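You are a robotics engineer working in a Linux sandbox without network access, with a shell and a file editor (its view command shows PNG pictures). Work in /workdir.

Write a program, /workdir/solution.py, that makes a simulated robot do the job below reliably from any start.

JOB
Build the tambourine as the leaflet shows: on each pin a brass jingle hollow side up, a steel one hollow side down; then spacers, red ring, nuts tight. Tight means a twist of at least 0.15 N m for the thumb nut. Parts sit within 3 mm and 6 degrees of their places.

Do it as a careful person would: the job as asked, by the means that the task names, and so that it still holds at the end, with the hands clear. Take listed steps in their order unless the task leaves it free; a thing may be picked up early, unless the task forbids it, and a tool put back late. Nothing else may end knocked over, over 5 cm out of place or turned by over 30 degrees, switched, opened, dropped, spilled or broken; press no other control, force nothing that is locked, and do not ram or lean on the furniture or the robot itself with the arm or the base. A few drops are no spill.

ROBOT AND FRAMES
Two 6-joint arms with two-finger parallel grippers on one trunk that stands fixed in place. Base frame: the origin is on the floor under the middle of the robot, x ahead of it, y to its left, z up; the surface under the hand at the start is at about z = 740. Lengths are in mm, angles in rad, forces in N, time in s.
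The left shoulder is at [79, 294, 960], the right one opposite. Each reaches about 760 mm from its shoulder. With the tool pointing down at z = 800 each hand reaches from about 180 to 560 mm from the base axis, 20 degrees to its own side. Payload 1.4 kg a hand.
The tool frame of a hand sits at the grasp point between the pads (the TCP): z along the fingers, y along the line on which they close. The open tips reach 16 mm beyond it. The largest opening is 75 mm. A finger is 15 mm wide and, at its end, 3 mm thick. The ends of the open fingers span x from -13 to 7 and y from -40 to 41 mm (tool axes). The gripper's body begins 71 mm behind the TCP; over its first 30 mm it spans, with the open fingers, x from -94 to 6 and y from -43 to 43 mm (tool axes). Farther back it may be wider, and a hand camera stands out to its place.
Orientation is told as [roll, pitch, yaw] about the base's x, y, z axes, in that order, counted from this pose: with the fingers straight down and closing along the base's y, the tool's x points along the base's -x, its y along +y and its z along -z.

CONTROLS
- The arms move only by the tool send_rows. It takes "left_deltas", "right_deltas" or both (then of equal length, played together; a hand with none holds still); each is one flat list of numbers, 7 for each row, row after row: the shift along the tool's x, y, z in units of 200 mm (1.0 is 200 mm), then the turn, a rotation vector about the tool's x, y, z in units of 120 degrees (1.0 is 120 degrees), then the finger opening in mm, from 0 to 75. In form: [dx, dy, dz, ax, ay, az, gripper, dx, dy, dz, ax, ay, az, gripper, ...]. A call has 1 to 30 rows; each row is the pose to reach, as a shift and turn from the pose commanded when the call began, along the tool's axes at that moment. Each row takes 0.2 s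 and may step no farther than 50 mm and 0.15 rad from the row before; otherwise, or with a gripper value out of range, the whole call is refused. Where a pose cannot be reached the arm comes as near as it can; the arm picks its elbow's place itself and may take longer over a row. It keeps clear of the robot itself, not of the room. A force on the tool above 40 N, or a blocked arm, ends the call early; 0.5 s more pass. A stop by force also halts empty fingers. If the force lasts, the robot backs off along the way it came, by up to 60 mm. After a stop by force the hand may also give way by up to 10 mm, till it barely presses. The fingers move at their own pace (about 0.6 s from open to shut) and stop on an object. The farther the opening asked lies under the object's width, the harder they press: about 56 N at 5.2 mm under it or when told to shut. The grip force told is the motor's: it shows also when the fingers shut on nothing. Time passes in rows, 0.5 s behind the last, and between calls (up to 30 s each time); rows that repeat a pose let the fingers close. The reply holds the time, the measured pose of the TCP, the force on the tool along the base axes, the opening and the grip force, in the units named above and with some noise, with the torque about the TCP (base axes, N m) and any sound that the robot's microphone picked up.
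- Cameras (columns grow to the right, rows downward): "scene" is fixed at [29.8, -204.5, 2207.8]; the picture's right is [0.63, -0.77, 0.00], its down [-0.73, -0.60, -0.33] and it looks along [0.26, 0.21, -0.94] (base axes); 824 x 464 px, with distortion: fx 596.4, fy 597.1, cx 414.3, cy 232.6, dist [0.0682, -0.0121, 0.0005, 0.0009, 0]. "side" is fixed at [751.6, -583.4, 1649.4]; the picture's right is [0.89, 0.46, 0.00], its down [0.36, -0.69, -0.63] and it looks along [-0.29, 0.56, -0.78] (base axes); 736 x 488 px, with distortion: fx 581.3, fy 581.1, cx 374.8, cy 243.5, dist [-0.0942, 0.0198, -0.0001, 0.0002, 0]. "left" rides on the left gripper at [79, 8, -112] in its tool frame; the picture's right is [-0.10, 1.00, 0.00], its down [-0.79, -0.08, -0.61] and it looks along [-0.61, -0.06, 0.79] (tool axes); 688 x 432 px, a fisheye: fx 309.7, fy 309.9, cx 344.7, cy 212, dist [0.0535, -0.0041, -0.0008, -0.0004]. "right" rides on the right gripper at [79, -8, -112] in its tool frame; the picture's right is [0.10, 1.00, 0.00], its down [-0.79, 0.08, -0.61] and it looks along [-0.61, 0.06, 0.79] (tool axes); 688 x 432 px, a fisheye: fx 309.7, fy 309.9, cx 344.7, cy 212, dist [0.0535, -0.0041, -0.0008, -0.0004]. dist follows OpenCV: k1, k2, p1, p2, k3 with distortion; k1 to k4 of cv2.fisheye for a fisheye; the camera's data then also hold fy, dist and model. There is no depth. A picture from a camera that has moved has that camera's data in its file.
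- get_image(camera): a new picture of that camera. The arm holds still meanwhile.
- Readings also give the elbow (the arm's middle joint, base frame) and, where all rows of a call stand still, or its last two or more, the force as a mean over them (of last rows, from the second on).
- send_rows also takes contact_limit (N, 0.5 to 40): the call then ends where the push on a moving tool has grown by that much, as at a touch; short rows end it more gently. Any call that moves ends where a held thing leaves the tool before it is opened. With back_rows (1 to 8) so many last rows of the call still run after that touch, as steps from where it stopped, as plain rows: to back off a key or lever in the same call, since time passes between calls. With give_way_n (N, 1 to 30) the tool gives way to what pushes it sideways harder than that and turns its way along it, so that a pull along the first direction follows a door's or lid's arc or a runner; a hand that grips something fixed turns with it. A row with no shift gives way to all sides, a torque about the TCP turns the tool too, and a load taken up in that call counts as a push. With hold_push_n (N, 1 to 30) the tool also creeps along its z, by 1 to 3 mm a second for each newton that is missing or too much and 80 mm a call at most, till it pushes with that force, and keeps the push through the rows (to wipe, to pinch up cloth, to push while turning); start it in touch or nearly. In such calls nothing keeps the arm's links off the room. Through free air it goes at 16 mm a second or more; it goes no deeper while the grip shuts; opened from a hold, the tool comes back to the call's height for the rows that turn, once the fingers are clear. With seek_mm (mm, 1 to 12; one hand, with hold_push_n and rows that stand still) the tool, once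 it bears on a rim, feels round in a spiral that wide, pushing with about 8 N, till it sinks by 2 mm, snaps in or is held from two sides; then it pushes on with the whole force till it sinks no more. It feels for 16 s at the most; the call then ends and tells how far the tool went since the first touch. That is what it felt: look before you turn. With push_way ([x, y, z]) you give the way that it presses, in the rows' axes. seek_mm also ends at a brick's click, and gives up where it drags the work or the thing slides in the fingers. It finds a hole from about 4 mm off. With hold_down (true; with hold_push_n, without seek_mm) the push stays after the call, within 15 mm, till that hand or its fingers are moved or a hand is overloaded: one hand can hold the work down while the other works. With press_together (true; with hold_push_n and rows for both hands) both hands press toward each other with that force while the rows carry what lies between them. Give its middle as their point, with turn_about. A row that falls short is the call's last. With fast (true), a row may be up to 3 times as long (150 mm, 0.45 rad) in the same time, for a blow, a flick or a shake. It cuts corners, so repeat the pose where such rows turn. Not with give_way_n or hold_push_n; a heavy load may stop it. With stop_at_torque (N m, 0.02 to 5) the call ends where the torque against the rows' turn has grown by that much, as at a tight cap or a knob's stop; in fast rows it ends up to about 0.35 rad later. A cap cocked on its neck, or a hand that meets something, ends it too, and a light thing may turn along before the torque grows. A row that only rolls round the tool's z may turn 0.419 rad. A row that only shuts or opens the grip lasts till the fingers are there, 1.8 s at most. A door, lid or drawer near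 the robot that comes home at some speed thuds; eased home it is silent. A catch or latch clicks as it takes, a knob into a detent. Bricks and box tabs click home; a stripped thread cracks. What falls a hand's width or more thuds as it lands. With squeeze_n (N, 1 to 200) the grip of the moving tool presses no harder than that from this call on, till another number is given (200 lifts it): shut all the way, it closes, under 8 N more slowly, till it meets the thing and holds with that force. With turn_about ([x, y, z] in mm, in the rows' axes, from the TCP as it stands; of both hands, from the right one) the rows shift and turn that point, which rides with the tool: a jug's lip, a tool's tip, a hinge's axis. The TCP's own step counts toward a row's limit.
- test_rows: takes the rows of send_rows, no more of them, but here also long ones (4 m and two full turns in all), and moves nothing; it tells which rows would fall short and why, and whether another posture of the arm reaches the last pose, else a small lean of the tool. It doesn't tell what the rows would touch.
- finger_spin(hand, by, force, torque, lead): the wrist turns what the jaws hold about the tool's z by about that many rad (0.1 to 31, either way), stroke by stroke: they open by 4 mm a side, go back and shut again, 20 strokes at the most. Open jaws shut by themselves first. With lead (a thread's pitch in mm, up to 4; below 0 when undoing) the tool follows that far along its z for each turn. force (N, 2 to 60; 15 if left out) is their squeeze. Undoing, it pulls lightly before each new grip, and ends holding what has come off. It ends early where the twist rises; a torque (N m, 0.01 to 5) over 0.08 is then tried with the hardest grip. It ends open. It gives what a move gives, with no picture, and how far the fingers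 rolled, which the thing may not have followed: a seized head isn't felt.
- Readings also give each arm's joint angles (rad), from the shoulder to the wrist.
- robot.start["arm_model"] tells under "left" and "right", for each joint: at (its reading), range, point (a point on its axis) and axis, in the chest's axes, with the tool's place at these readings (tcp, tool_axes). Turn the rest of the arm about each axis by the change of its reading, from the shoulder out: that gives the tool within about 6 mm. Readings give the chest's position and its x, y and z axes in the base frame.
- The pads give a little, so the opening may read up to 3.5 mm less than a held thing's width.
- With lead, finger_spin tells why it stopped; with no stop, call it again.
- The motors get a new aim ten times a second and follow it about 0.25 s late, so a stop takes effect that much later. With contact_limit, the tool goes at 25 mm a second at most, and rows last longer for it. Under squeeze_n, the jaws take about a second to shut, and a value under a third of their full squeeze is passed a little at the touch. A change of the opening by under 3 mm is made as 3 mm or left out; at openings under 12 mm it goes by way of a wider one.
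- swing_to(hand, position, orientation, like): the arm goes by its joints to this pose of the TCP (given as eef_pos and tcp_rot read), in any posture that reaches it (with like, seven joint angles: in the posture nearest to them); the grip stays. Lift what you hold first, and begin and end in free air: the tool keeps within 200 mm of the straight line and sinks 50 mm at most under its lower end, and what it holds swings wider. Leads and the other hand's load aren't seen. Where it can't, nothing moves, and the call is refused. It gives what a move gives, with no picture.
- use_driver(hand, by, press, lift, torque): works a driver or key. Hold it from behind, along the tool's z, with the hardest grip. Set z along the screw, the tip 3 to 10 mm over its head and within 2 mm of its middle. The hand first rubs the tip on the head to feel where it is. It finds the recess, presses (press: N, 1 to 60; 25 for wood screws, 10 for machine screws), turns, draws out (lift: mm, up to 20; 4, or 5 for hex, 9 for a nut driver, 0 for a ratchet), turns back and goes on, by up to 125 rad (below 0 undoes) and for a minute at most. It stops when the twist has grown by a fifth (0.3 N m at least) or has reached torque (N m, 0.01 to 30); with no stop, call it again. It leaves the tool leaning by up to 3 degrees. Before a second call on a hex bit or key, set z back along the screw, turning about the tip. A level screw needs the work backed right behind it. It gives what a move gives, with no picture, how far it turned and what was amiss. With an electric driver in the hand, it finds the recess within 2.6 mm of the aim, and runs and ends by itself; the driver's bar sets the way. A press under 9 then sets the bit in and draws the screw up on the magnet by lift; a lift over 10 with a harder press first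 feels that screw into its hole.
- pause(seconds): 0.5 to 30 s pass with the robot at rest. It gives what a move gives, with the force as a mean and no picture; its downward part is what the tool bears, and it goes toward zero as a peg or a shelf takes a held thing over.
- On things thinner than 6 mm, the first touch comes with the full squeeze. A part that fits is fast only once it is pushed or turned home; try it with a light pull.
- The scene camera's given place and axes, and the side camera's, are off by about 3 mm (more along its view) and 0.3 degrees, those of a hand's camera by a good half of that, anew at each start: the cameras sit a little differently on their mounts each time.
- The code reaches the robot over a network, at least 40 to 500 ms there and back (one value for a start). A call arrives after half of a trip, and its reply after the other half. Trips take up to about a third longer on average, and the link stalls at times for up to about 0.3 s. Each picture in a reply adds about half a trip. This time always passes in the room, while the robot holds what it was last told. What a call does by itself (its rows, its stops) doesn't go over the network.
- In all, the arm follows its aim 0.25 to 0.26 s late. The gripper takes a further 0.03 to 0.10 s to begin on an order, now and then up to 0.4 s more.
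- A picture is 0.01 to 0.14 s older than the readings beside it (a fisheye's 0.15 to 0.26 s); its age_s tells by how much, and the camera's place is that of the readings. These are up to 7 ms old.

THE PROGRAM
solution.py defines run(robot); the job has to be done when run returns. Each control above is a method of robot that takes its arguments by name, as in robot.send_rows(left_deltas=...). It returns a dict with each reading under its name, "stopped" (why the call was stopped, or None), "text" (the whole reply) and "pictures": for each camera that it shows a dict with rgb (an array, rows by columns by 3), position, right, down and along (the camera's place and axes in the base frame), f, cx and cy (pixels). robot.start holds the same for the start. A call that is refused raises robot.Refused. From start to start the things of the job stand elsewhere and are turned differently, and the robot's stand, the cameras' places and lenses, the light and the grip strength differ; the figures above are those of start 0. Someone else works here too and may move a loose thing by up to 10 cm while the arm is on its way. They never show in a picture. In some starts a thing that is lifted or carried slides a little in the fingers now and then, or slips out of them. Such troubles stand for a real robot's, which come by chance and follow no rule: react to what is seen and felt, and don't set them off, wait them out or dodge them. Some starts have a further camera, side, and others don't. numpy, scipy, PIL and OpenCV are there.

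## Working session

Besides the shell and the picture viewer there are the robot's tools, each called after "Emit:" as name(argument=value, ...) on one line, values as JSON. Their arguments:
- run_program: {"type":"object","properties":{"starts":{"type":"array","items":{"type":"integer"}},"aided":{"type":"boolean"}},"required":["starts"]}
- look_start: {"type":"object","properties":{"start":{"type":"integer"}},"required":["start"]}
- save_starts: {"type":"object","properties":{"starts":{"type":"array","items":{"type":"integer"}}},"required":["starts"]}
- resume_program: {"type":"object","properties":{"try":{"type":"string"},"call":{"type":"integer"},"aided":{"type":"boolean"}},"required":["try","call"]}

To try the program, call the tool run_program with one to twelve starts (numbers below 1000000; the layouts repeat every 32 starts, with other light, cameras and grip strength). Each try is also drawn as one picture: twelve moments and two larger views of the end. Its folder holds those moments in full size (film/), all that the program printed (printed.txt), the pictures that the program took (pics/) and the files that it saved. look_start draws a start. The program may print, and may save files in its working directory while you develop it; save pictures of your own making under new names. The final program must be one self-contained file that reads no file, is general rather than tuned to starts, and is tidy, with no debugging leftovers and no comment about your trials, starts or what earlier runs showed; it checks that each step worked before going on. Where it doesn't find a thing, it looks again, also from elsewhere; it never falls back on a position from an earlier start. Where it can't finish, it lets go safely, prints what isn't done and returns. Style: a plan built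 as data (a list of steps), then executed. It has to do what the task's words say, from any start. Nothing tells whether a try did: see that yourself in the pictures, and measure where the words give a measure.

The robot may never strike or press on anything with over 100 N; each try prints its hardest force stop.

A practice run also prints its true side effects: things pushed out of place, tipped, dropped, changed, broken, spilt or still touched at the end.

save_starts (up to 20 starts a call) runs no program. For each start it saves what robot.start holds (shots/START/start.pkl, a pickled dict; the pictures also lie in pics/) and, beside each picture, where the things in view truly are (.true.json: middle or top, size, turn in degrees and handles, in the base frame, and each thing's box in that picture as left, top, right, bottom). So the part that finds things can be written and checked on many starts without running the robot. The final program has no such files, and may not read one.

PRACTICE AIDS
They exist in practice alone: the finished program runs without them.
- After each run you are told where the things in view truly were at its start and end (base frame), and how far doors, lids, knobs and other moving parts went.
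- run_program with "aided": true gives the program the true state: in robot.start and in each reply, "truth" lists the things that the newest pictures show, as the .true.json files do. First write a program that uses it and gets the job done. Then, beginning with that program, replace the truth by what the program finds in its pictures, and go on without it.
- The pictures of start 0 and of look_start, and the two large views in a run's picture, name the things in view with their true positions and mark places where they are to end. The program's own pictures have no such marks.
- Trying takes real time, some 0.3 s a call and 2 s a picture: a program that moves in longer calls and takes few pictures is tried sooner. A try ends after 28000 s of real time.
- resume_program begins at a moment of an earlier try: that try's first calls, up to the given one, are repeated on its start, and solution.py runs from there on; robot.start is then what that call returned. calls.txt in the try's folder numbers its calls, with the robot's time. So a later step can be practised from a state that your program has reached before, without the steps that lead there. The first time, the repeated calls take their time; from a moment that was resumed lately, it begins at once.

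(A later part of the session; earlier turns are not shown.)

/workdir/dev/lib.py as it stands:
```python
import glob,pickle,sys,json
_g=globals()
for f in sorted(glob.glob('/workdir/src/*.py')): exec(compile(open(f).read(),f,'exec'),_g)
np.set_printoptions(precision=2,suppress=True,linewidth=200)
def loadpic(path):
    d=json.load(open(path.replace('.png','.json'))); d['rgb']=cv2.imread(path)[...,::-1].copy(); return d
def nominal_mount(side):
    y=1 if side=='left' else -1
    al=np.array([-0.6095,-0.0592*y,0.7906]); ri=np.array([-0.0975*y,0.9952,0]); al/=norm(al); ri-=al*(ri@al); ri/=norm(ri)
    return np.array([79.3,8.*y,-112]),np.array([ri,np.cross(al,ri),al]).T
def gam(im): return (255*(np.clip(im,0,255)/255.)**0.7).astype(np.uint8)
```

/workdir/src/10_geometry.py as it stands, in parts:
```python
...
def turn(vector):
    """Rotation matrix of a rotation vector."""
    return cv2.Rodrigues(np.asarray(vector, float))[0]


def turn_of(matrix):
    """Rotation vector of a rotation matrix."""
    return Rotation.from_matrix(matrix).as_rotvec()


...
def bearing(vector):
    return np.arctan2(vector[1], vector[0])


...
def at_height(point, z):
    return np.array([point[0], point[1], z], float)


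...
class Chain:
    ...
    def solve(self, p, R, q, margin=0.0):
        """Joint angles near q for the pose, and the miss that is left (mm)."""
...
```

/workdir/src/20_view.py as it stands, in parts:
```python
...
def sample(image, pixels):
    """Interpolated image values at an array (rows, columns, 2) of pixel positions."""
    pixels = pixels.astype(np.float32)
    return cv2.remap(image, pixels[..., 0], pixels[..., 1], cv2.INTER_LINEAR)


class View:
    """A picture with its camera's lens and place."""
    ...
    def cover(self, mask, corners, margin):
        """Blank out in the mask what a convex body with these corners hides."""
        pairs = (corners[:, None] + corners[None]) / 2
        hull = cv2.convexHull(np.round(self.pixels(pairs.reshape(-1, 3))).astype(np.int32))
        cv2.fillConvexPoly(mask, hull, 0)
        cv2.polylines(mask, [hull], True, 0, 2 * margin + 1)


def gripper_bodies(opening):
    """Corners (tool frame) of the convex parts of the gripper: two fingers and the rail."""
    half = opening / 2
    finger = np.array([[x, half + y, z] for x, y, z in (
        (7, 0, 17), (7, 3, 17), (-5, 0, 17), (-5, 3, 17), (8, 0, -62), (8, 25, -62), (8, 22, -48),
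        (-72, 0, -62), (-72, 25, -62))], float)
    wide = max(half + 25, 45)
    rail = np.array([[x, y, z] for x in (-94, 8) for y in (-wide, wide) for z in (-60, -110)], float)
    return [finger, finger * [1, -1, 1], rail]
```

View /workdir/dev/m1.png

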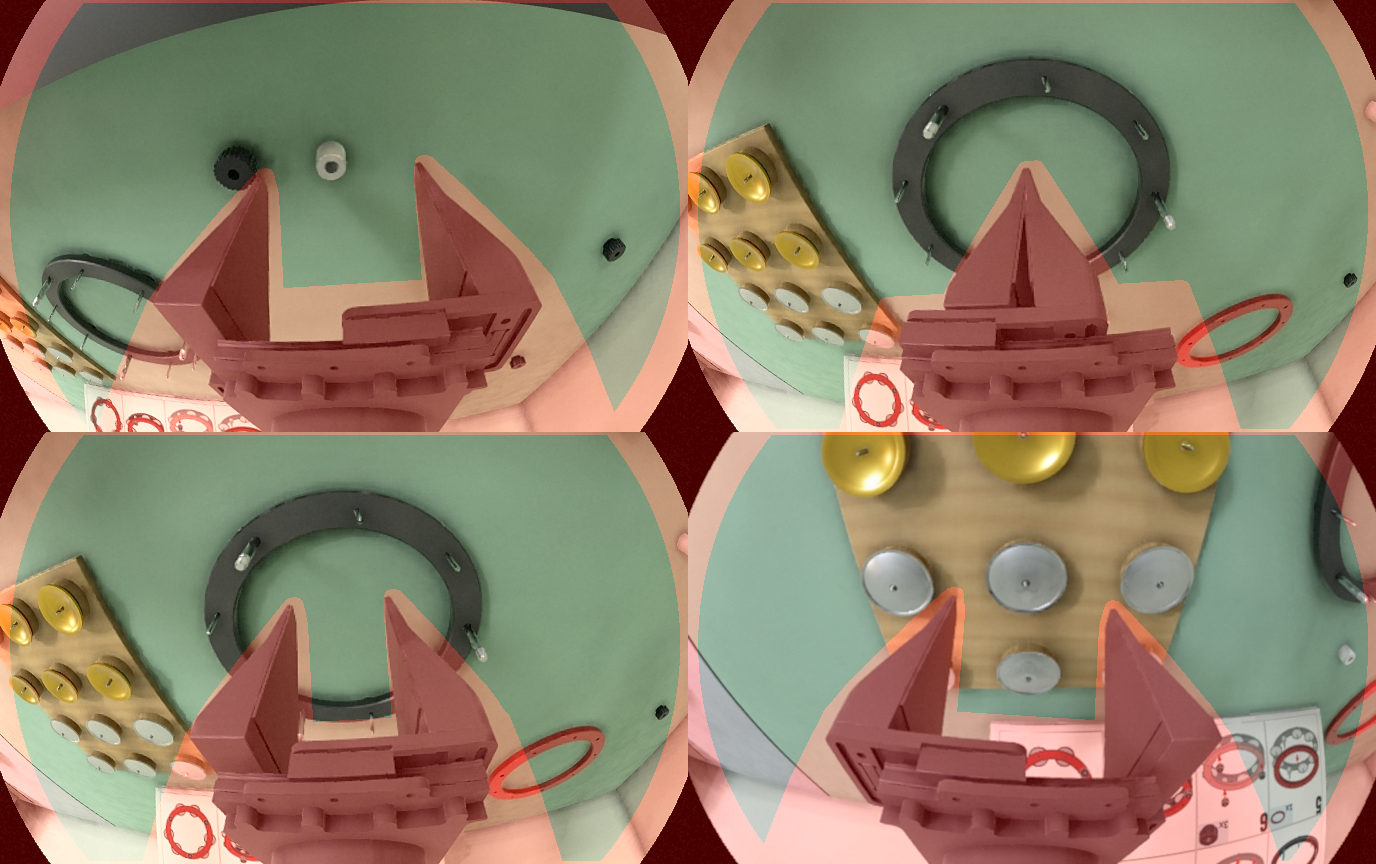

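```bash
cd /workdir; python - <<'EOF'
import re
s=open('src/20_view.py').read()
s=s.replace("for x in (-94, 8) for y in (-wide, wide) for z in (-60, -110)","for x in (-94, 8) for y in (-wide, wide) for z in (-65, -100)")
open('src/20_view.py','w').write(s)
EOF
cat > src/15_parts.py <<'EOF'


# ------------------------------------------------------------------------------- the parts (in mm)

TABLE = 740.0
RING_OUT, RING_IN, RING_HEIGHT, BOLT_CIRCLE = 98.0, 76.0, 10.0, 87.0
STUD_RADIUS, STUD_TOP = 3.0, 47.0
PIN_RADIUS, PIN_TOP = 1.5, 33.0
POST_STEP = 2 * np.pi / 9
STUDS, PINS = (0, 3, 6), (1, 2, 4, 5, 7, 8)
JINGLE_RADIUS = 22.5
SPACER_RADIUS, SPACER_HEIGHT = 8.0, 16.0
NUT_RADIUS, NUT_HEIGHT = 11.0, 14.0
EOF
cat > src/30_fit.py <<'EOF'


# ------------------------------------------------------------------------ fitting outlines to edges

class Pose:
    """Place and axes of a part (origin on its axis, z along it), and how well a picture bears it out."""

    def __init__(self, t, R=np.eye(3), share=0.0, count=0, weight=None):
        self.t, self.R = np.array(t, float), R
        self.share, self.count, self.weight = share, count, weight

    def place(self, points):
        return points @ self.R.T + self.t

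    def post(self, index, z):
        """Point at height z on one of the nine posts or holes of a ring."""
        return self.place(BOLT_CIRCLE * ray(index * POST_STEP) + z * UP)

    @property
    def yaw(self):
        return bearing(self.R[:, 0])


def wall_outline(eye, radius, low, high, facing=1, count=120, foot=True):
    """Silhouette of a round wall seen from the eye: points, outward directions and weights."""
    out = ray(np.arange(count) * 2 * np.pi / count)
    points = radius * out + high * UP
    sight = eye - points
    slope = np.arctan2(-facing * (sight * out).sum(1), sight[:, 2])
    top = slope > 0
    bevel = 0.5 * (facing * out * (1 - np.cos(slope))[:, None] + UP * (1 - np.sin(slope))[:, None])
    points = np.where(top[:, None], points - bevel, radius * out + low * UP)
    keep = top | foot
    return points[keep], np.cross(UP, out)[keep], facing * out[keep], np.where(top, 1.0, 0.25)[keep]


def join(*outlines):
    return tuple(np.concatenate(column) for column in zip(*outlines))


def ring_outline(eye):
    return join(wall_outline(eye, RING_OUT, 0, RING_HEIGHT, 1, 200),
                wall_outline(eye, RING_IN, 0, RING_HEIGHT, -1, 160))


def on_mat(inside, outside, inside_matness, outside_matness):
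    return (outside_matness > 0.55) & (inside_matness < 0.7 * outside_matness)


def black_on_mat(inside, outside, inside_matness, outside_matness):
    return on_mat(inside, outside, inside_matness, outside_matness) & (inside_matness > -0.6)


def red_part(inside, outside, inside_matness, outside_matness):
    return (inside_matness < -1.2) & (outside_matness > 0.4 * inside_matness)


def find_edges(view, points, along, outward, reach, test):
    """Search across the outline, reach pixels each way, for the edge that passes the colour test."""
    start = view.pixels(points)
    tangent = view.pixels(points + 0.5 * along) - start
    tangent /= norm(tangent, axis=1)[:, None] + 1e-9
    normal = tangent[:, ::-1] * [1, -1]
    normal *= np.sign((normal * (view.pixels(points + 0.5 * outward) - start)).sum(1))[:, None]
    offsets = np.arange(-reach - 3, reach + 3.01, 0.5)
    line = start[:, None] + normal[:, None] * offsets[:, None]
    colour = sum(sample(view.image, line + k * tangent[:, None]) for k in (-1, 0, 1)) / 3
    matness, free = sample(view.matness, line), sample(view.free, line) > 0.99
    x = np.arange(-5, 6) / 2
    slope = (x * np.exp(-x * x / 1.5)).astype(np.float32)
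    strength = norm(cv2.filter2D(colour, -1, slope[None] / slope[slope > 0].sum()), axis=2)
    inside, outside = np.s_[:, 1:-11], np.s_[:, 11:-1]
    middle, before, after = strength[:, 6:-6], strength[:, 5:-7], strength[:, 7:-5]
    seen = free[inside] & free[outside]
    good = seen & (middle >= before) & (middle >= after) & (middle > 8) & test(
        colour[inside], colour[outside], matness[inside], matness[outside])
    score = good * middle / (1 + (offsets[6:-6] / (reach + 1)) ** 2)
    best = np.arange(len(start)), score.argmax(1)
    shift = offsets[6:-6][best[1]] + 0.25 * (before[best] - after[best]) / np.minimum(
        before[best] - 2 * middle[best] + after[best], -1e-6)
    return start + normal * shift[:, None], normal, good[best], seen[:, seen.shape[1] // 2]


def adjust(view, points, pixels, normals, weights, pose, prior, spread, scale):
    """Move the pose so that its points lie on the measured edges, held to the prior by its spread."""
    R, t = pose.R, pose.t
    for _ in range(5):
        arms = points @ R.T
        here = view.pixels(arms + t)
        misses = ((here - pixels) * normals).sum(1)
        rates = np.stack([((view.pixels(arms + t + 0.1 * e) - here) * normals).sum(1) / 0.1
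                          for e in np.eye(3)], 1)
        rates = np.hstack([np.cross(arms, rates), rates])
        w = weights / (1 + (misses / scale) ** 2) / (2 * scale) ** 2
        weight = rates.T @ (rates * w[:, None])
        away = np.r_[turn_of(R @ prior.R.T), t - prior.t]
        step = -np.linalg.solve(weight + np.diag(spread ** -2.0), rates.T @ (w * misses) + away / spread ** 2)
        R, t = turn(step[:3]) @ R, t + step[3:]
    return Pose(t, R, weight=weight), misses


def fit(view, outline, test, prior, spread, reaches, start=None, extra=None):
    """Fit a part's outline to the picture with narrowing searches. spread: three in rad, three in mm."""
    pose, spread = start or prior, np.array(spread, float)
    for reach in reaches:
        points, along, outward, weights = outline((view.p - pose.t) @ pose.R)
        pixels, normals, found, seen = find_edges(
            view, pose.place(points), along @ pose.R.T, outward @ pose.R.T, reach, test)
        if found.sum() < 6:
            return Pose(prior.t, prior.R)
        marks = points[found], pixels[found], normals[found], weights[found] if reach < 5 else np.ones(found.sum())
        if extra and reach < 3:
            marks = join(marks, *extra(view, pose))
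        pose, misses = adjust(view, *marks, pose, prior, spread, max(0.35, reach / 5))
    close = np.abs(misses[:found.sum()]) < 1.0
    pose.count = int(close.sum())
    pose.share = (weights[found] * close).sum() / max(weights[seen | found].sum(), 1)
    return pose


def post_profile(view, pose, index, reach):
    """How well a post of the pin ring shows at sideways offsets (mm) from its expected place."""
    radius, heights = (STUD_RADIUS, np.linspace(37, 45, 9)) if index in STUDS else (
        PIN_RADIUS, np.linspace(14, 31, 18))
    axis = np.array([pose.post(index, z) for z in heights])
    side = np.cross(pose.R[:, 2], axis[0] - view.p)
    side /= norm(side)
    offsets = np.arange(-reach - 5, reach + 5.01, 0.125)
    line = view.pixels(axis[:, None] + side * offsets[:, None])
    rows = sample(view.free, line).min(1) > 0.99
    if rows.sum() < 7 or norm(line[0, 0] - line[-1, 0]) < 0.3 * np.ptp(heights):
        return None
    x = np.arange(-8, 9) / 8
    slope = (x * np.exp(-x * x / 0.18)).astype(np.float32)
    edges = np.sqrt(norm(cv2.filter2D(sample(view.image, line[rows]), -1, slope[None]), axis=2)).mean(0)
    n = round(8 * radius)
    score = np.roll(edges, n) + np.roll(edges, -n) - 0.7 * (np.roll(edges, n + 8) + np.roll(edges, -n - 8))
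    return offsets[40:-40], score[40:-40], heights[rows].mean(), side


def post_marks(view, pose, posts=range(9), reach=1.5):
    """The posts' sideways places in the picture, as marks for the fit."""
    marks = []
    for index in posts:
        profile = post_profile(view, pose, index, reach)
        if profile and 0 < profile[1].argmax() < len(profile[0]) - 1 and profile[1].max() > 4:
            offsets, score, z, side = profile
            point = pose.post(index, z) + side * offsets[score.argmax()]
            pixel = view.pixels(point)
            upward = view.pixels(point + pose.R[:, 2]) - pixel
            marks.append(([BOLT_CIRCLE * ray(index * POST_STEP) + z * UP], [pixel],
                          [upward[::-1] * [1, -1] / norm(upward)], [4.0]))
    return marks
EOF
cat > dev/t7.py <<'EOF'
import sys,time; sys.path.insert(0,'dev')
from lib import *
def pics(s):
    L=pickle.load(open(f'runs/005_start{s}/log.pkl','rb'))
    for d in L:
        if d.get('pictures'):
            for side,p in d['pictures'].items():
                if side in('left','right'): yield side,p
def ortho(view,img,centre,z,half,step):
    g=np.arange(-half,half+1e-6,step); P=np.stack(np.broadcast_arrays(centre[0]+g[:,None],centre[1]+g[None],z),-1); px=view.pixels(P)
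    return sample(img,px),sample(view.free,px),P
if __name__=='__main__':
  for s in (0,8,23):
    tr,am=pickle.load(open(f'runs/005_start{s}/truth.pkl','rb')); T=[t for t in tr if t['name']=='pin ring'][0]
    for side,p in pics(s):
        t0=time.time(); v=View(p); mp,mR=nominal_mount(side); R=v.R@mR.T; pp=v.p-R@mp
        for b in gripper_bodies(75): v.cover(v.free,b@R.T+pp,5)
        m,fr,P=ortho(v,np.clip(1-np.abs(v.matness)/0.6,0,1)*2-1,T['centre'],748,190,2.)
        g=np.hypot(*np.meshgrid(*[np.arange(-120,121,2.)]*2)); K=((g>76)&(g<98))*1.; K-=((g>55)&(g<120)&(K==0))*.3
        S=cv2.filter2D((m+.6)*fr,-1,K); S[:60]=S[-60:]=S[:,:60]=S[:,-60:]=-1e9; c=P[np.unravel_index(S.argmax(),S.shape)]
        pr=Pose(at_height(c,740),turn(UP*np.radians(T['yaw']+90)))
        f=fit(v,ring_outline,black_on_mat,pr,[.06,.06,.06,20,20,20],(22,14,8,4,3))
        f=fit(v,ring_outline,black_on_mat,pr,[.06,.06,.06,20,20,20],(2,2,2),start=f,extra=lambda v,p:post_marks(v,p,reach=5))
        f=fit(v,ring_outline,black_on_mat,pr,[.06,.06,.06,20,20,20],(2,),start=f,extra=post_marks)
        print(s,side,round(f.share,2),f.count,f.t-at_height(T['centre'],740),turn_of(f.R@pr.R.T)*57.3,[int(post_profile(v,f,i,1.5)[1].max()) if post_profile(v,f,i,1.5) else None for i in range(9)],round(time.time()-t0,2))
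EOF
python dev/t7.py | awk 'NR%3==0 || $3<0.7'
```

```text
0 left 0.66 145 [-3.84 -3.11 -4.42] [-0.88  2.07 -1.05] [None, None, 5, 10, 9, 5, 18, 5, 6] 0.09
0 left 0.5 135 [-5.17 -8.74 -7.84] [ 0.53  3.04 -1.87] [5, 3, 2, 3, 2, 5, 8, 4, 7] 0.08
0 left 0.73 119 [-12.66   2.43  -5.03] [ 0.12  3.52 -0.44] [8, 3, 4, 12, None, None, None, 5, 4] 0.08
0 left 0.81 192 [-7.2   0.82  0.42] [-0.25  3.21 -1.37] [6, None, 7, 10, None, 4, 8, None, 4] 0.08
0 left 0.73 178 [-14.34   3.81  -1.53] [ 0.24  3.87 -0.63] [7, 7, None, 13, 8, 4, 8, None, None] 0.07
0 left 0.74 174 [-18.07   1.38 -10.91] [ 0.    3.94 -0.77] [6, 2, 3, 11, 5, 5, 10, 2, None] 0.08
0 left 0.78 185 [-5.91 -2.32 -5.48] [-0.45  2.49 -1.1 ] [None, 2, 2, 12, 4, 4, 9, 3, 4] 0.08
0 right 0.66 160 [-2.77 -8.56 -0.12] [-1.89  1.24 -0.11] [4, 1, None, 3, 3, 5, 2, 2, 3] 0.08
0 right 0.72 154 [-1.42 -4.39  0.85] [-1.01  1.28 -0.66] [3, None, None, None, 2, 4, 4, 0, 3] 0.07
0 right 0.74 160 [ 0.53 -9.4   0.54] [-2.51  1.14  3.08] [4, None, None, 3, 5, 3, 7, 3, 3] 0.07
0 right 0.77 137 [ -3.11 -13.66  -0.4 ] [-1.98  0.78  2.28] [5, 3, 4, 4, 3, 3, None, None, 3] 0.07
0 right 0.52 175 [-15.57   5.75  -7.37] [-2.84  0.81  0.  ] [2, 1, 1, 1, 0, 3, 1, 2, 0] 0.08
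0 right 0.47 94 [-12.26  -6.82  -6.79] [-1.23  4.36 -0.11] [2, 1, None, None, None, 1, None, None, 2] 0.07
0 right 0.51 173 [-8.5   3.72 -4.28] [-2.45  0.49 -0.01] [2, 2, 2, 1, 0, 1, 2, 2, 0] 0.07
0 right 0.52 67 [-10.72   4.8  -18.58] [-1.83  4.65  1.16] [3, 1, None, None, None, None, None, None, 6] 0.06
0 right 0.72 183 [-33.58 -12.35   2.71] [-0.03  3.26  4.02] [5, 4, 2, 2, 2, 2, 6, 3, 4] 0.07
0 right 0.47 164 [-14.27   6.13  -4.66] [-2.05  0.35  3.42] [None, 2, 3, 2, 2, 3, 2, 4, 2] 0.07
0 right 0.62 119 [-10.93  -3.85  -4.46] [-2.04  3.8   6.16] [3, 1, 1, None, None, None, None, 0, 4] 0.07
0 right 0.43 107 [-22.59   4.85  -5.65] [-1.75  3.07  2.6 ] [2, 1, 2, 3, None, None, None, 2, 4] 0.07
0 right 0.49 121 [-2.81  0.09 -8.03] [-3.33  1.98  0.73] [2, None, None, None, 0, 2, 2, None, 3] 0.06
0 right 0.0 0 [14. 24.  0.] [0. 0. 0.] [None, None, None, None, None, None, None, None, None] 0.03
0 right 0.89 25 [-28.91  -3.27   2.74] [-1.23 -0.17  0.  ] [None, None, None, None, None, None, None, None, None] 0.06
0 right 0.53 177 [-9.01  0.07 -4.42] [-2.48  0.24 -0.  ] [2, 2, 2, 0, 0, 0, 3, 1, 1] 0.07
8 left 0.59 137 [ 3.32 -7.37  4.47] [ 0.37 -2.11 -1.02] [6, 3, 3, None, 3, 2, None, 3, 3] 0.07
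8 left 0.73 152 [-0.31 -2.15 -0.15] [ 0.29 -0.41 -1.71] [None, 5, 2, 3, 2, None, 4, 3, 4] 0.07
8 left 0.79 93 [11.03 -8.29  4.46] [-0.36 -2.81 -2.15] [None, None, 4, 5, 3, 4, None, None, None] 0.07
8 left 0.75 168 [ 7.65 -3.91  3.41] [ 0.25 -2.53 -1.17] [8, 4, 5, None, 5, 3, None, 5, 5] 0.07
8 left 0.79 190 [ 1.46 -9.31  0.46] [-0.83 -0.69  0.56] [3, 2, 2, 1, None, None, 5, 2, 1] 0.08
8 left 0.65 107 [-0.86 -4.99  3.03] [-0.16 -0.51 -0.8 ] [3, 1, 2, 4, 2, None, None, None, 4] 0.07
8 right 0.77 157 [ 1.71 12.95 14.11] [ 1.69 -2.2  -1.2 ] [6, 5, 7, 7, 6, 5, None, None, 6] 0.08
8 right 0.39 83 [14.15 20.75  9.93] [3.26 0.35 2.  ] [2, 1, 0, 4, 4, 2, None, 1, 1] 0.08
8 right 0.51 99 [10.74  9.35 15.97] [ 0.1  -0.62 -2.25] [None, 3, None, None, None, 4, 6, None, None] 0.07
8 right 0.73 144 [ 5.89 10.71  9.87] [ 1.25 -1.85  0.26] [6, None, None, 11, 5, 2, 5, 2, 5] 0.08
8 right 0.54 96 [18.12 18.01 -3.21] [-2.35 -0.43  1.11] [None, None, 0, 2, 2, 2, 4, 3, None] 0.08
8 right 0.5 108 [ 8.55  5.16 -4.21] [-3.13 -2.07 -1.79] [4, 4, 2, None, None, None, 4, 4, 3] 0.07
8 right 0.0 0 [ 46. -36.   0.] [0. 0. 0.] [None, None, None, None, None, None, None, None, None] 0.03
8 right 0.53 77 [ 15.88  25.36 -10.79] [-1.13  0.27  1.85] [None, None, 0, 1, 5, 2, 5, None, None] 0.07
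8 right 0.69 114 [10.95 -0.92  0.06] [-0.77 -1.79 -1.74] [5, 4, 2, None, None, None, 5, 2, 2] 0.08
8 right 0.72 44 [12.45 -3.34 -9.51] [-0.85  0.56  0.01] [None, None, None, None, 4, None, None, None, None] 0.07
8 right 0.5 151 [22.24 13.59  2.8 ] [-1.88 -1.75 -0.15] [None, 0, 2, 2, 2, 3, 3, 4, 2] 0.08
8 right 0.0 0 [70. 50.  0.] [0. 0. 0.] [None, None, None, None, None, None, None, None, None] 0.03
8 right 0.51 112 [  1.18  11.69 -11.59] [-2.36 -2.25 -2.15] [4, 3, 0, None, None, None, 4, 2, 2] 0.07
23 left 0.7 150 [-2.39 -6.72  5.61] [-2.05 -0.01  0.56] [10, 4, 5, None, 5, 4, 4, 5, 5] 0.09
23 left 0.46 118 [ -1.04 -13.45   5.56] [-0.64  0.46  2.14] [4, 4, None, 5, 5, None, 5, 1, 1] 0.07
23 left 0.78 113 [-5.53 -9.4   3.88] [-1.77  0.59  0.44] [10, 3, 5, 6, 4, 5, None, None, None] 0.07
23 left 0.77 171 [-2.1  -6.79  6.48] [-2.17  0.    0.67] [12, 5, 5, None, 4, 3, None, 6, 6] 0.08
23 left 0.8 166 [-6.47 -3.36  3.64] [-1.53  0.85  1.25] [7, 3, 2, 4, None, None, None, 3, 4] 0.08
23 left 0.42 116 [ 1.27 -9.85  4.93] [-1.    1.73  4.14] [3, 2, 0, None, None, 4, 4, 1, 1] 0.07
23 left 0.71 140 [-4.7  -7.38  5.33] [-2.11  0.18  0.6 ] [11, 4, None, 5, 5, None, 3, 6, 6] 0.07
23 left 0.74 158 [-3.71 -6.44  6.69] [-2.01  0.54  0.19] [6, 2, None, 6, 4, None, 8, 3, 5] 0.07
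23 right 0.78 137 [-5.84  8.56  5.26] [2.13 0.1  0.73] [None, None, None, 2, 1, 1, 5, 2, 1] 0.08
23 right 0.76 137 [-3.06  5.31  7.24] [ 2.32  0.42 -1.81] [11, None, None, 8, 2, 3, None, 4, 5] 0.07
23 right 0.86 180 [-4.37 -0.7   6.4 ] [ 0.47  0.01 -1.95] [6, 5, 2, None, None, 2, 4, None, 2] 0.07
23 right 0.78 156 [-5.47  6.11  7.3 ] [ 2.37  0.64 -2.08] [11, None, None, 6, 3, 3, 4, 3, 4] 0.07
23 right 0.5 113 [6.58 3.19 7.78] [-0.79  1.12 -0.14] [2, 1, None, 2, 2, None, None, 2, 2] 0.07
23 right 0.6 42 [21.97  7.3   1.99] [ 0.79 -3.79 -1.03] [None, None, None, 6, 2, None, None, None, None] 0.06
23 right 0.5 128 [10.55 11.99 11.64] [ 0.3  -0.09 -1.73] [None, 2, 3, 3, 1, 2, 4, 2, None] 0.07
23 right 0.47 109 [6.25 2.   9.32] [-0.81  1.04 -0.24] [2, 1, 1, 1, 2, None, None, 2, 2] 0.07
23 right 0.48 120 [ 9.49  5.38 13.28] [ 0.36  0.1  -0.41] [3, 2, None, None, None, None, 2, 2, 2] 0.07
23 right 0.0 0 [62.  8.  0.] [0. 0. 0.] [None, None, None, None, None, None, None, None, None] 0.02
23 right 0.44 145 [ 9.72 12.55 11.77] [ 0.63  0.02 -1.73] [3, 2, 3, 2, 1, 2, 4, 2, 2] 0.07
23 right 0.48 128 [23.88  7.    7.94] [2.01 0.52 0.19] [1, 0, 1, 4, 2, 2, 3, 1, 3] 0.07
```

```bash
cd /workdir; cat >> dev/lib.py <<'EOF'
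def overlay(v,outline,test,f,sc=2,box=None,reach=2):
    pts,al,ou,w=outline((v.p-f.t)@f.R); px,n,found,seen=find_edges(v,f.place(pts),al@f.R.T,ou@f.R.T,reach,test); u=v.pixels(f.place(pts))
    im=cv2.resize(gam(v.image[...,::-1]),None,fx=sc,fy=sc,interpolation=cv2.INTER_CUBIC); im=np.ascontiguousarray(im)
    for a,b,nn,g,s,ww in zip(u,px,n,found,seen,w):
        if not (g or s): continue
        q=tuple(np.round((a+.5)*sc-.5).astype(int).tolist()); m=(b-a)@nn
        cv2.circle(im,q,1,((0,255,255) if ww>.5 else (255,255,0)) if g else (0,0,255),-1)
        if g: cv2.line(im,q,tuple(np.round((a+.5)*sc-.5+nn*m*15).astype(int).tolist()),(255,0,255),1)
    return im
EOF
cat > dev/t8.py <<'EOF'
import sys,time; sys.path.insert(0,'dev')
from t7 import *
out=[]
for s,ks in ((0,(1,2,30,35)),(8,(22,24))):
    tr,am=pickle.load(open(f'runs/005_start{s}/truth.pkl','rb')); T=[t for t in tr if t['name']=='pin ring'][0]
    for k,(side,p) in enumerate(pics(s)):
        if k not in ks: continue
        t0=time.time(); v=View(p); mp,mR=nominal_mount(side); R=v.R@mR.T; pp=v.p-R@mp
        for b in gripper_bodies(75): v.cover(v.free,b@R.T+pp,5)
        m,fr,P=ortho(v,np.clip(1-np.abs(v.matness)/0.6,0,1)*2-1,T['centre'],748,190,2.)
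        g=np.hypot(*np.meshgrid(*[np.arange(-120,121,2.)]*2)); K=((g>76)&(g<98))*1.; K-=((g>55)&(g<120)&(K==0))*.3
        S=cv2.filter2D((m+.6)*fr,-1,K); S[:60]=S[-60:]=S[:,:60]=S[:,-60:]=-1e9; c=P[np.unravel_index(S.argmax(),S.shape)]
        pr=Pose(at_height(c,740),turn(UP*np.radians(T['yaw']+90)))
        f=fit(v,ring_outline,black_on_mat,pr,[.06,.06,.06,20,20,20],(22,14,8,4,3,2))
        im=overlay(v,ring_outline,black_on_mat,f); c=v.pixels(f.t)*2; out.append(cv2.getRectSubPix(im,(760,500),tuple(c.tolist()))); print(f.share)
cv2.imwrite('dev/m1.png',np.vstack([np.hstack(out[i:i+2]) for i in (0,2,4)]))
EOF
python dev/t8.py
```

```text
0.5021459227467812
0.7365079365079366
0.5233441910966341
0.44298245614035087
0.5140712945590994
0.7895335608646189
```

View /workdir/dev/m1.png

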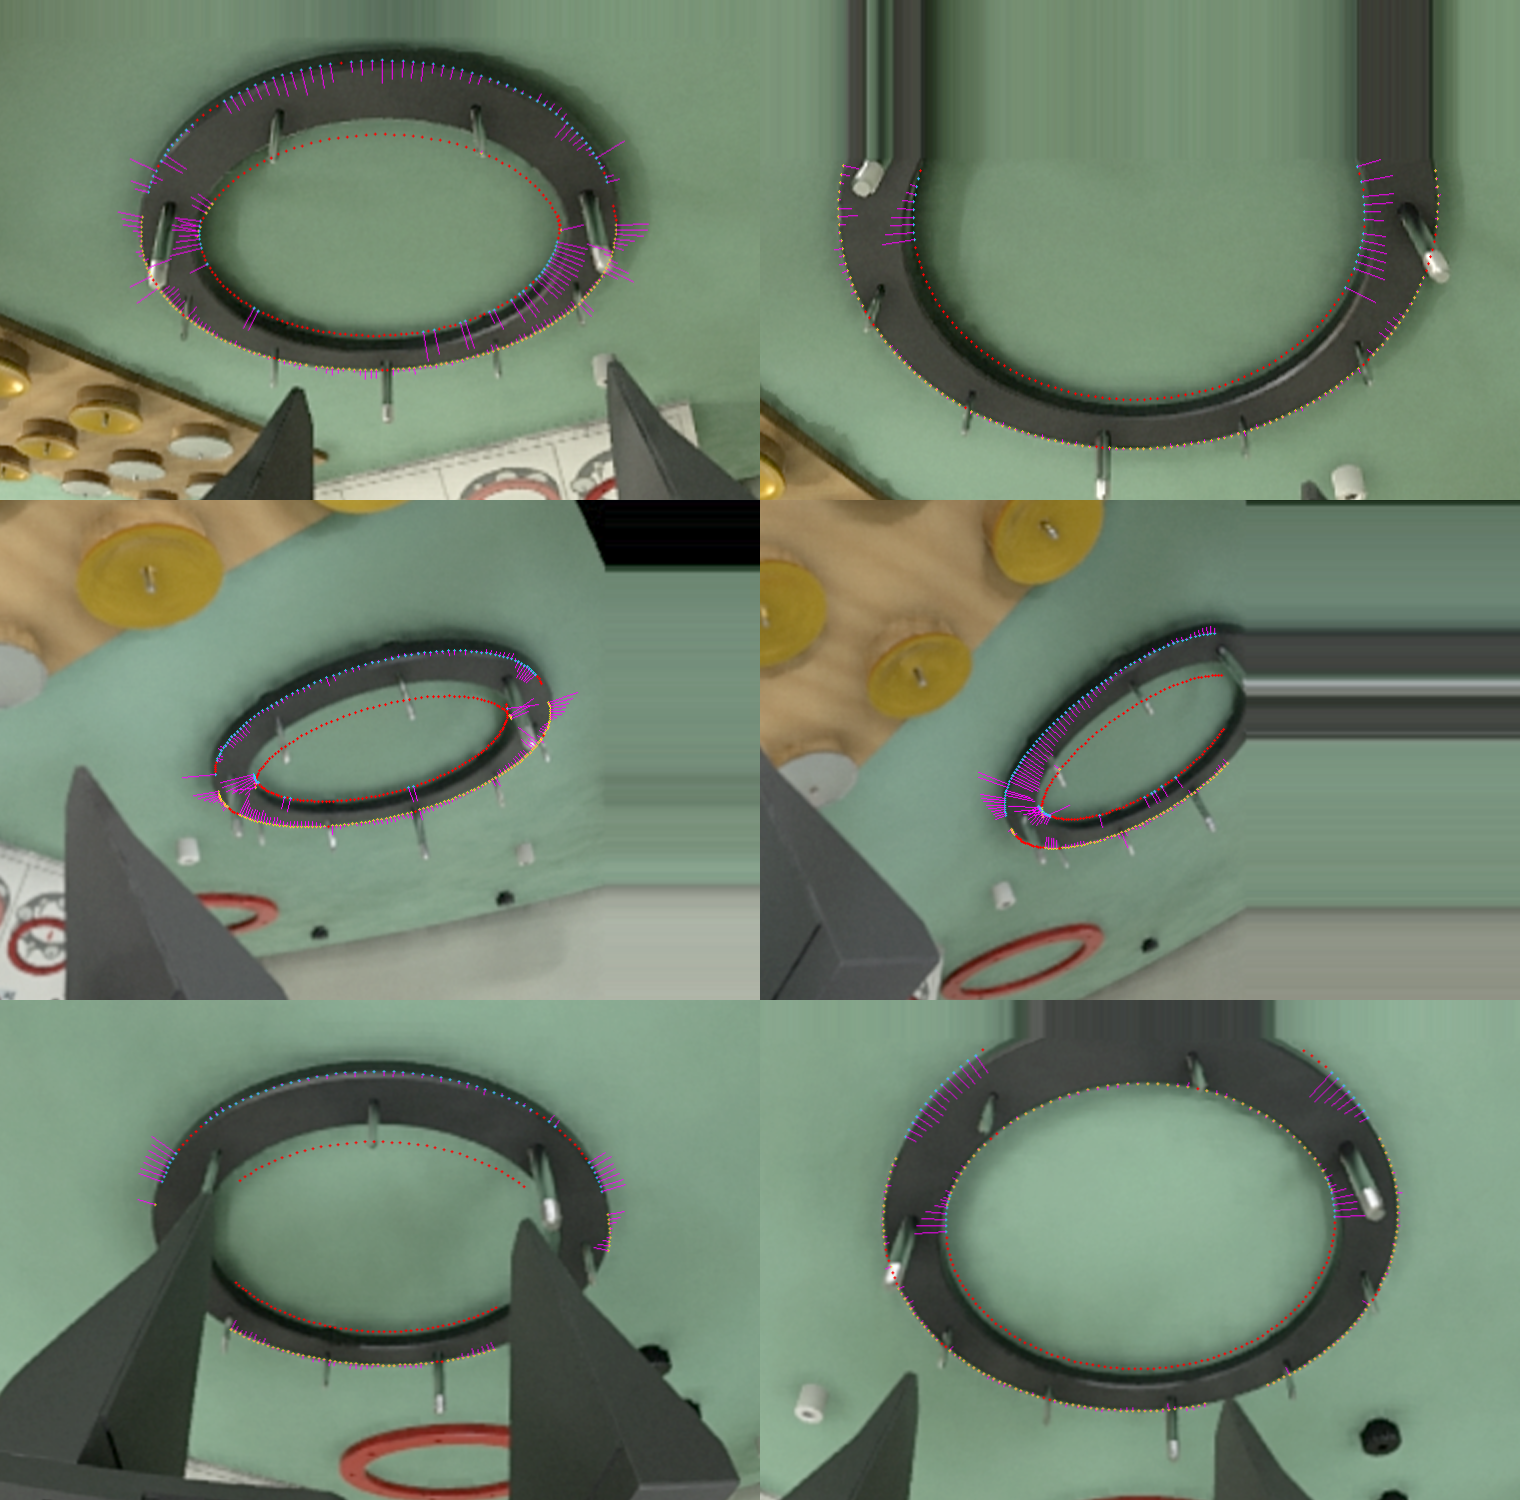

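```bash
cd /workdir; python - <<'EOF'
s=open('src/30_fit.py').read()
a=s.index('def wall_outline'); b=s.index('def join')
s=s[:a]+'''def wall_outline(eye, radius, low, high, facing=1, count=120):
    """Outline of a round wall seen from the eye: points, their tangents, outward directions, weights.

    Where the wall itself is in view its foot bounds it. A wall that mirrors the mat shows no foot
    (low is None): there the top edge serves, for the rough fit alone.
    """
    out = ray(np.arange(count) * 2 * np.pi / count)
    points = radius * out + high * UP
    sight = eye - points
    slope = np.arctan2(-facing * (sight * out).sum(1), sight[:, 2])
    top = slope > 0
    bevel = 0.5 * (facing * out * (1 - np.cos(slope))[:, None] + UP * (1 - np.sin(slope))[:, None])
    points = np.where(top[:, None], points - bevel, points if low is None else radius * out + low * UP)
    return points, np.cross(UP, out), facing * out, np.where(top, 1.0, 0.0 if low is None else 0.3)


'''+s[b:]
a=s.index('def ring_outline'); b=s.index('def on_mat')
s=s[:a]+'''def ring_outline(eye, low=None):
    return join(wall_outline(eye, RING_OUT, low, RING_HEIGHT, 1, 240),
                wall_outline(eye, RING_IN, low, RING_HEIGHT, -1, 190))


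'''+s[b:]
s=s.replace("weights[found] if reach < 5 else np.ones(found.sum())","np.maximum(weights[found], 0.3 * (reach > 5))")
s=s.replace("pose.count = int(close.sum())","pose.count = int((close & (weights[found] > 0)).sum())")
open('src/30_fit.py','w').write(s)
EOF
python dev/t7.py | awk 'NR%6==0 || $3<0.85'; python dev/t8.py
```

```text
0 left 0.79 165 [-3.82 -3.09 -4.43] [-0.89  2.08 -1.05] [None, None, 5, 10, 9, 5, 18, 5, 6] 0.1
0 left 0.79 165 [-10.24   1.48   1.09] [-0.28  3.56  0.39] [9, None, 3, 8, 5, None, None, 4, 4] 0.08
0 left 0.89 197 [-7.18  0.82  0.41] [-0.26  3.25 -1.4 ] [6, None, 7, 10, None, 4, 8, None, 4] 0.09
0 left 0.83 165 [-14.37   3.81  -1.58] [ 0.21  3.88 -0.65] [7, 7, None, 13, 8, 4, 8, None, None] 0.08
0 left 0.82 183 [-1.29 -0.5  -3.68] [-0.7   1.99 -0.28] [None, 4, 4, 11, 10, 8, 16, 5, 6] 0.09
0 left 0.86 179 [-18.15   1.36 -10.91] [ 0.03  3.92 -0.81] [6, 2, 3, 11, 5, 5, 10, 2, None] 0.08
0 right 0.77 170 [-2.78 -8.55 -0.11] [-1.91  1.24 -0.11] [4, 1, None, 3, 3, 5, 2, 2, 3] 0.08
0 right 0.85 164 [ 0.49 -9.42  0.57] [-2.52  1.15  3.04] [4, None, None, 3, 5, 3, 7, 3, 3] 0.09
0 right 0.79 117 [-15.85 -12.55  -5.92] [-1.41  1.93  3.07] [4, 3, None, None, None, 2, 6, None, 4] 0.09
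0 right 0.8 76 [-18.33  -6.97 -14.94] [-1.28  2.44  2.4 ] [3, 2, None, None, None, None, None, None, 6] 0.08
0 right 0.89 144 [-27.02 -10.32  -1.72] [-0.47  2.21  3.09] [1, 1, 2, 2, None, None, None, 3, 4] 0.08
0 right 0.0 0 [14. 24.  0.] [0. 0. 0.] [None, None, None, None, None, None, None, None, None] 0.03
8 left 0.82 176 [ 3.06 -7.4   4.53] [ 0.5  -2.16 -2.35] [6, 3, 4, None, 4, 2, None, 3, 3] 0.08
8 left 0.93 111 [11.04 -8.34  4.44] [-0.33 -2.82 -2.09] [None, None, 4, 5, 3, 4, None, None, None] 0.07
8 left 0.89 181 [ 1.37 -9.35  0.47] [-0.79 -0.74  0.62] [3, 2, 2, 1, None, None, 5, 2, 1] 0.08
8 left 0.79 110 [-0.95 -4.82  3.18] [-0.26 -0.44 -1.05] [4, 1, 2, 4, 2, None, None, None, 4] 0.08
8 right 0.9 191 [ 2.92 15.93 14.19] [ 1.98 -2.31 -0.65] [9, 8, None, 8, 5, 3, None, 3, 6] 0.09
8 right 0.83 126 [ 6.24  6.49 11.14] [ 0.73 -2.46 -1.1 ] [8, 5, 7, 7, None, None, None, 2, 3] 0.08
8 right 0.85 165 [ 5.88 10.71  9.86] [ 1.26 -1.86  0.06] [7, None, None, 11, 5, 3, 5, 3, 5] 0.08
8 right 0.84 131 [ 9.37 -2.9  -3.25] [-1.27 -1.24 -1.59] [7, 5, 3, None, None, None, 5, 4, 3] 0.08
8 right 0.0 0 [ 46. -36.   0.] [0. 0. 0.] [None, None, None, None, None, None, None, None, None] 0.03
8 right 0.83 122 [10.92 -1.05  0.14] [-0.8  -1.8  -0.82] [6, 4, 2, None, None, None, 5, 2, 2] 0.08
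8 right 0.0 0 [70. 50.  0.] [0. 0. 0.] [None, None, None, None, None, None, None, None, None] 0.02
8 right 0.83 130 [ 3.02 -1.29 -7.12] [-1.04 -1.14  0.93] [6, 3, 4, None, None, None, 4, 2, 2] 0.08
23 left 0.92 128 [-5.52 -9.42  3.87] [-1.75  0.58  0.48] [10, 3, 5, 6, 4, 5, None, None, None] 0.08
23 left 0.91 167 [-6.52 -3.33  3.69] [-1.5   0.84  1.25] [7, 3, 2, 4, None, None, None, 3, 4] 0.08
23 left 0.9 173 [-3.73 -6.42  6.7 ] [-2.    0.53  0.24] [6, 2, None, 6, 4, None, 8, 3, 5] 0.07
23 right 0.88 157 [-3.03  5.37  7.24] [ 2.29  0.44 -1.76] [11, None, None, 8, 2, 3, None, 4, 5] 0.09
23 right 0.89 180 [-5.47  6.09  7.3 ] [ 2.37  0.64 -2.09] [11, None, None, 6, 3, 3, 4, 3, 4] 0.08
23 right 0.71 42 [20.56  5.81  3.15] [ 0.6  -3.63 -1.26] [None, None, None, 6, 2, None, None, None, None] 0.06
23 right 0.84 135 [ 4.45 -0.88  8.2 ] [ 1.5  -0.28 -2.14] [6, 3, 2, 5, 2, None, None, 2, 2] 0.07
23 right 0.0 0 [62.  8.  0.] [0. 0. 0.] [None, None, None, None, None, None, None, None, None] 0.02
23 right 0.79 168 [ 7.63  2.2  13.8 ] [ 2.13 -0.26 -1.83] [None, 2, 4, 6, 2, 2, 4, 2, 2] 0.07
23 right 0.88 177 [11.26 -5.27 12.46] [ 1.68 -0.74 -2.38] [6, 4, 2, 5, 3, 2, 3, 2, None] 0.07
0.8722466960352423
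0.8726114649681529
0.8973214285714286
0.8875
0.9398496240601504
0.9107142857142857
```

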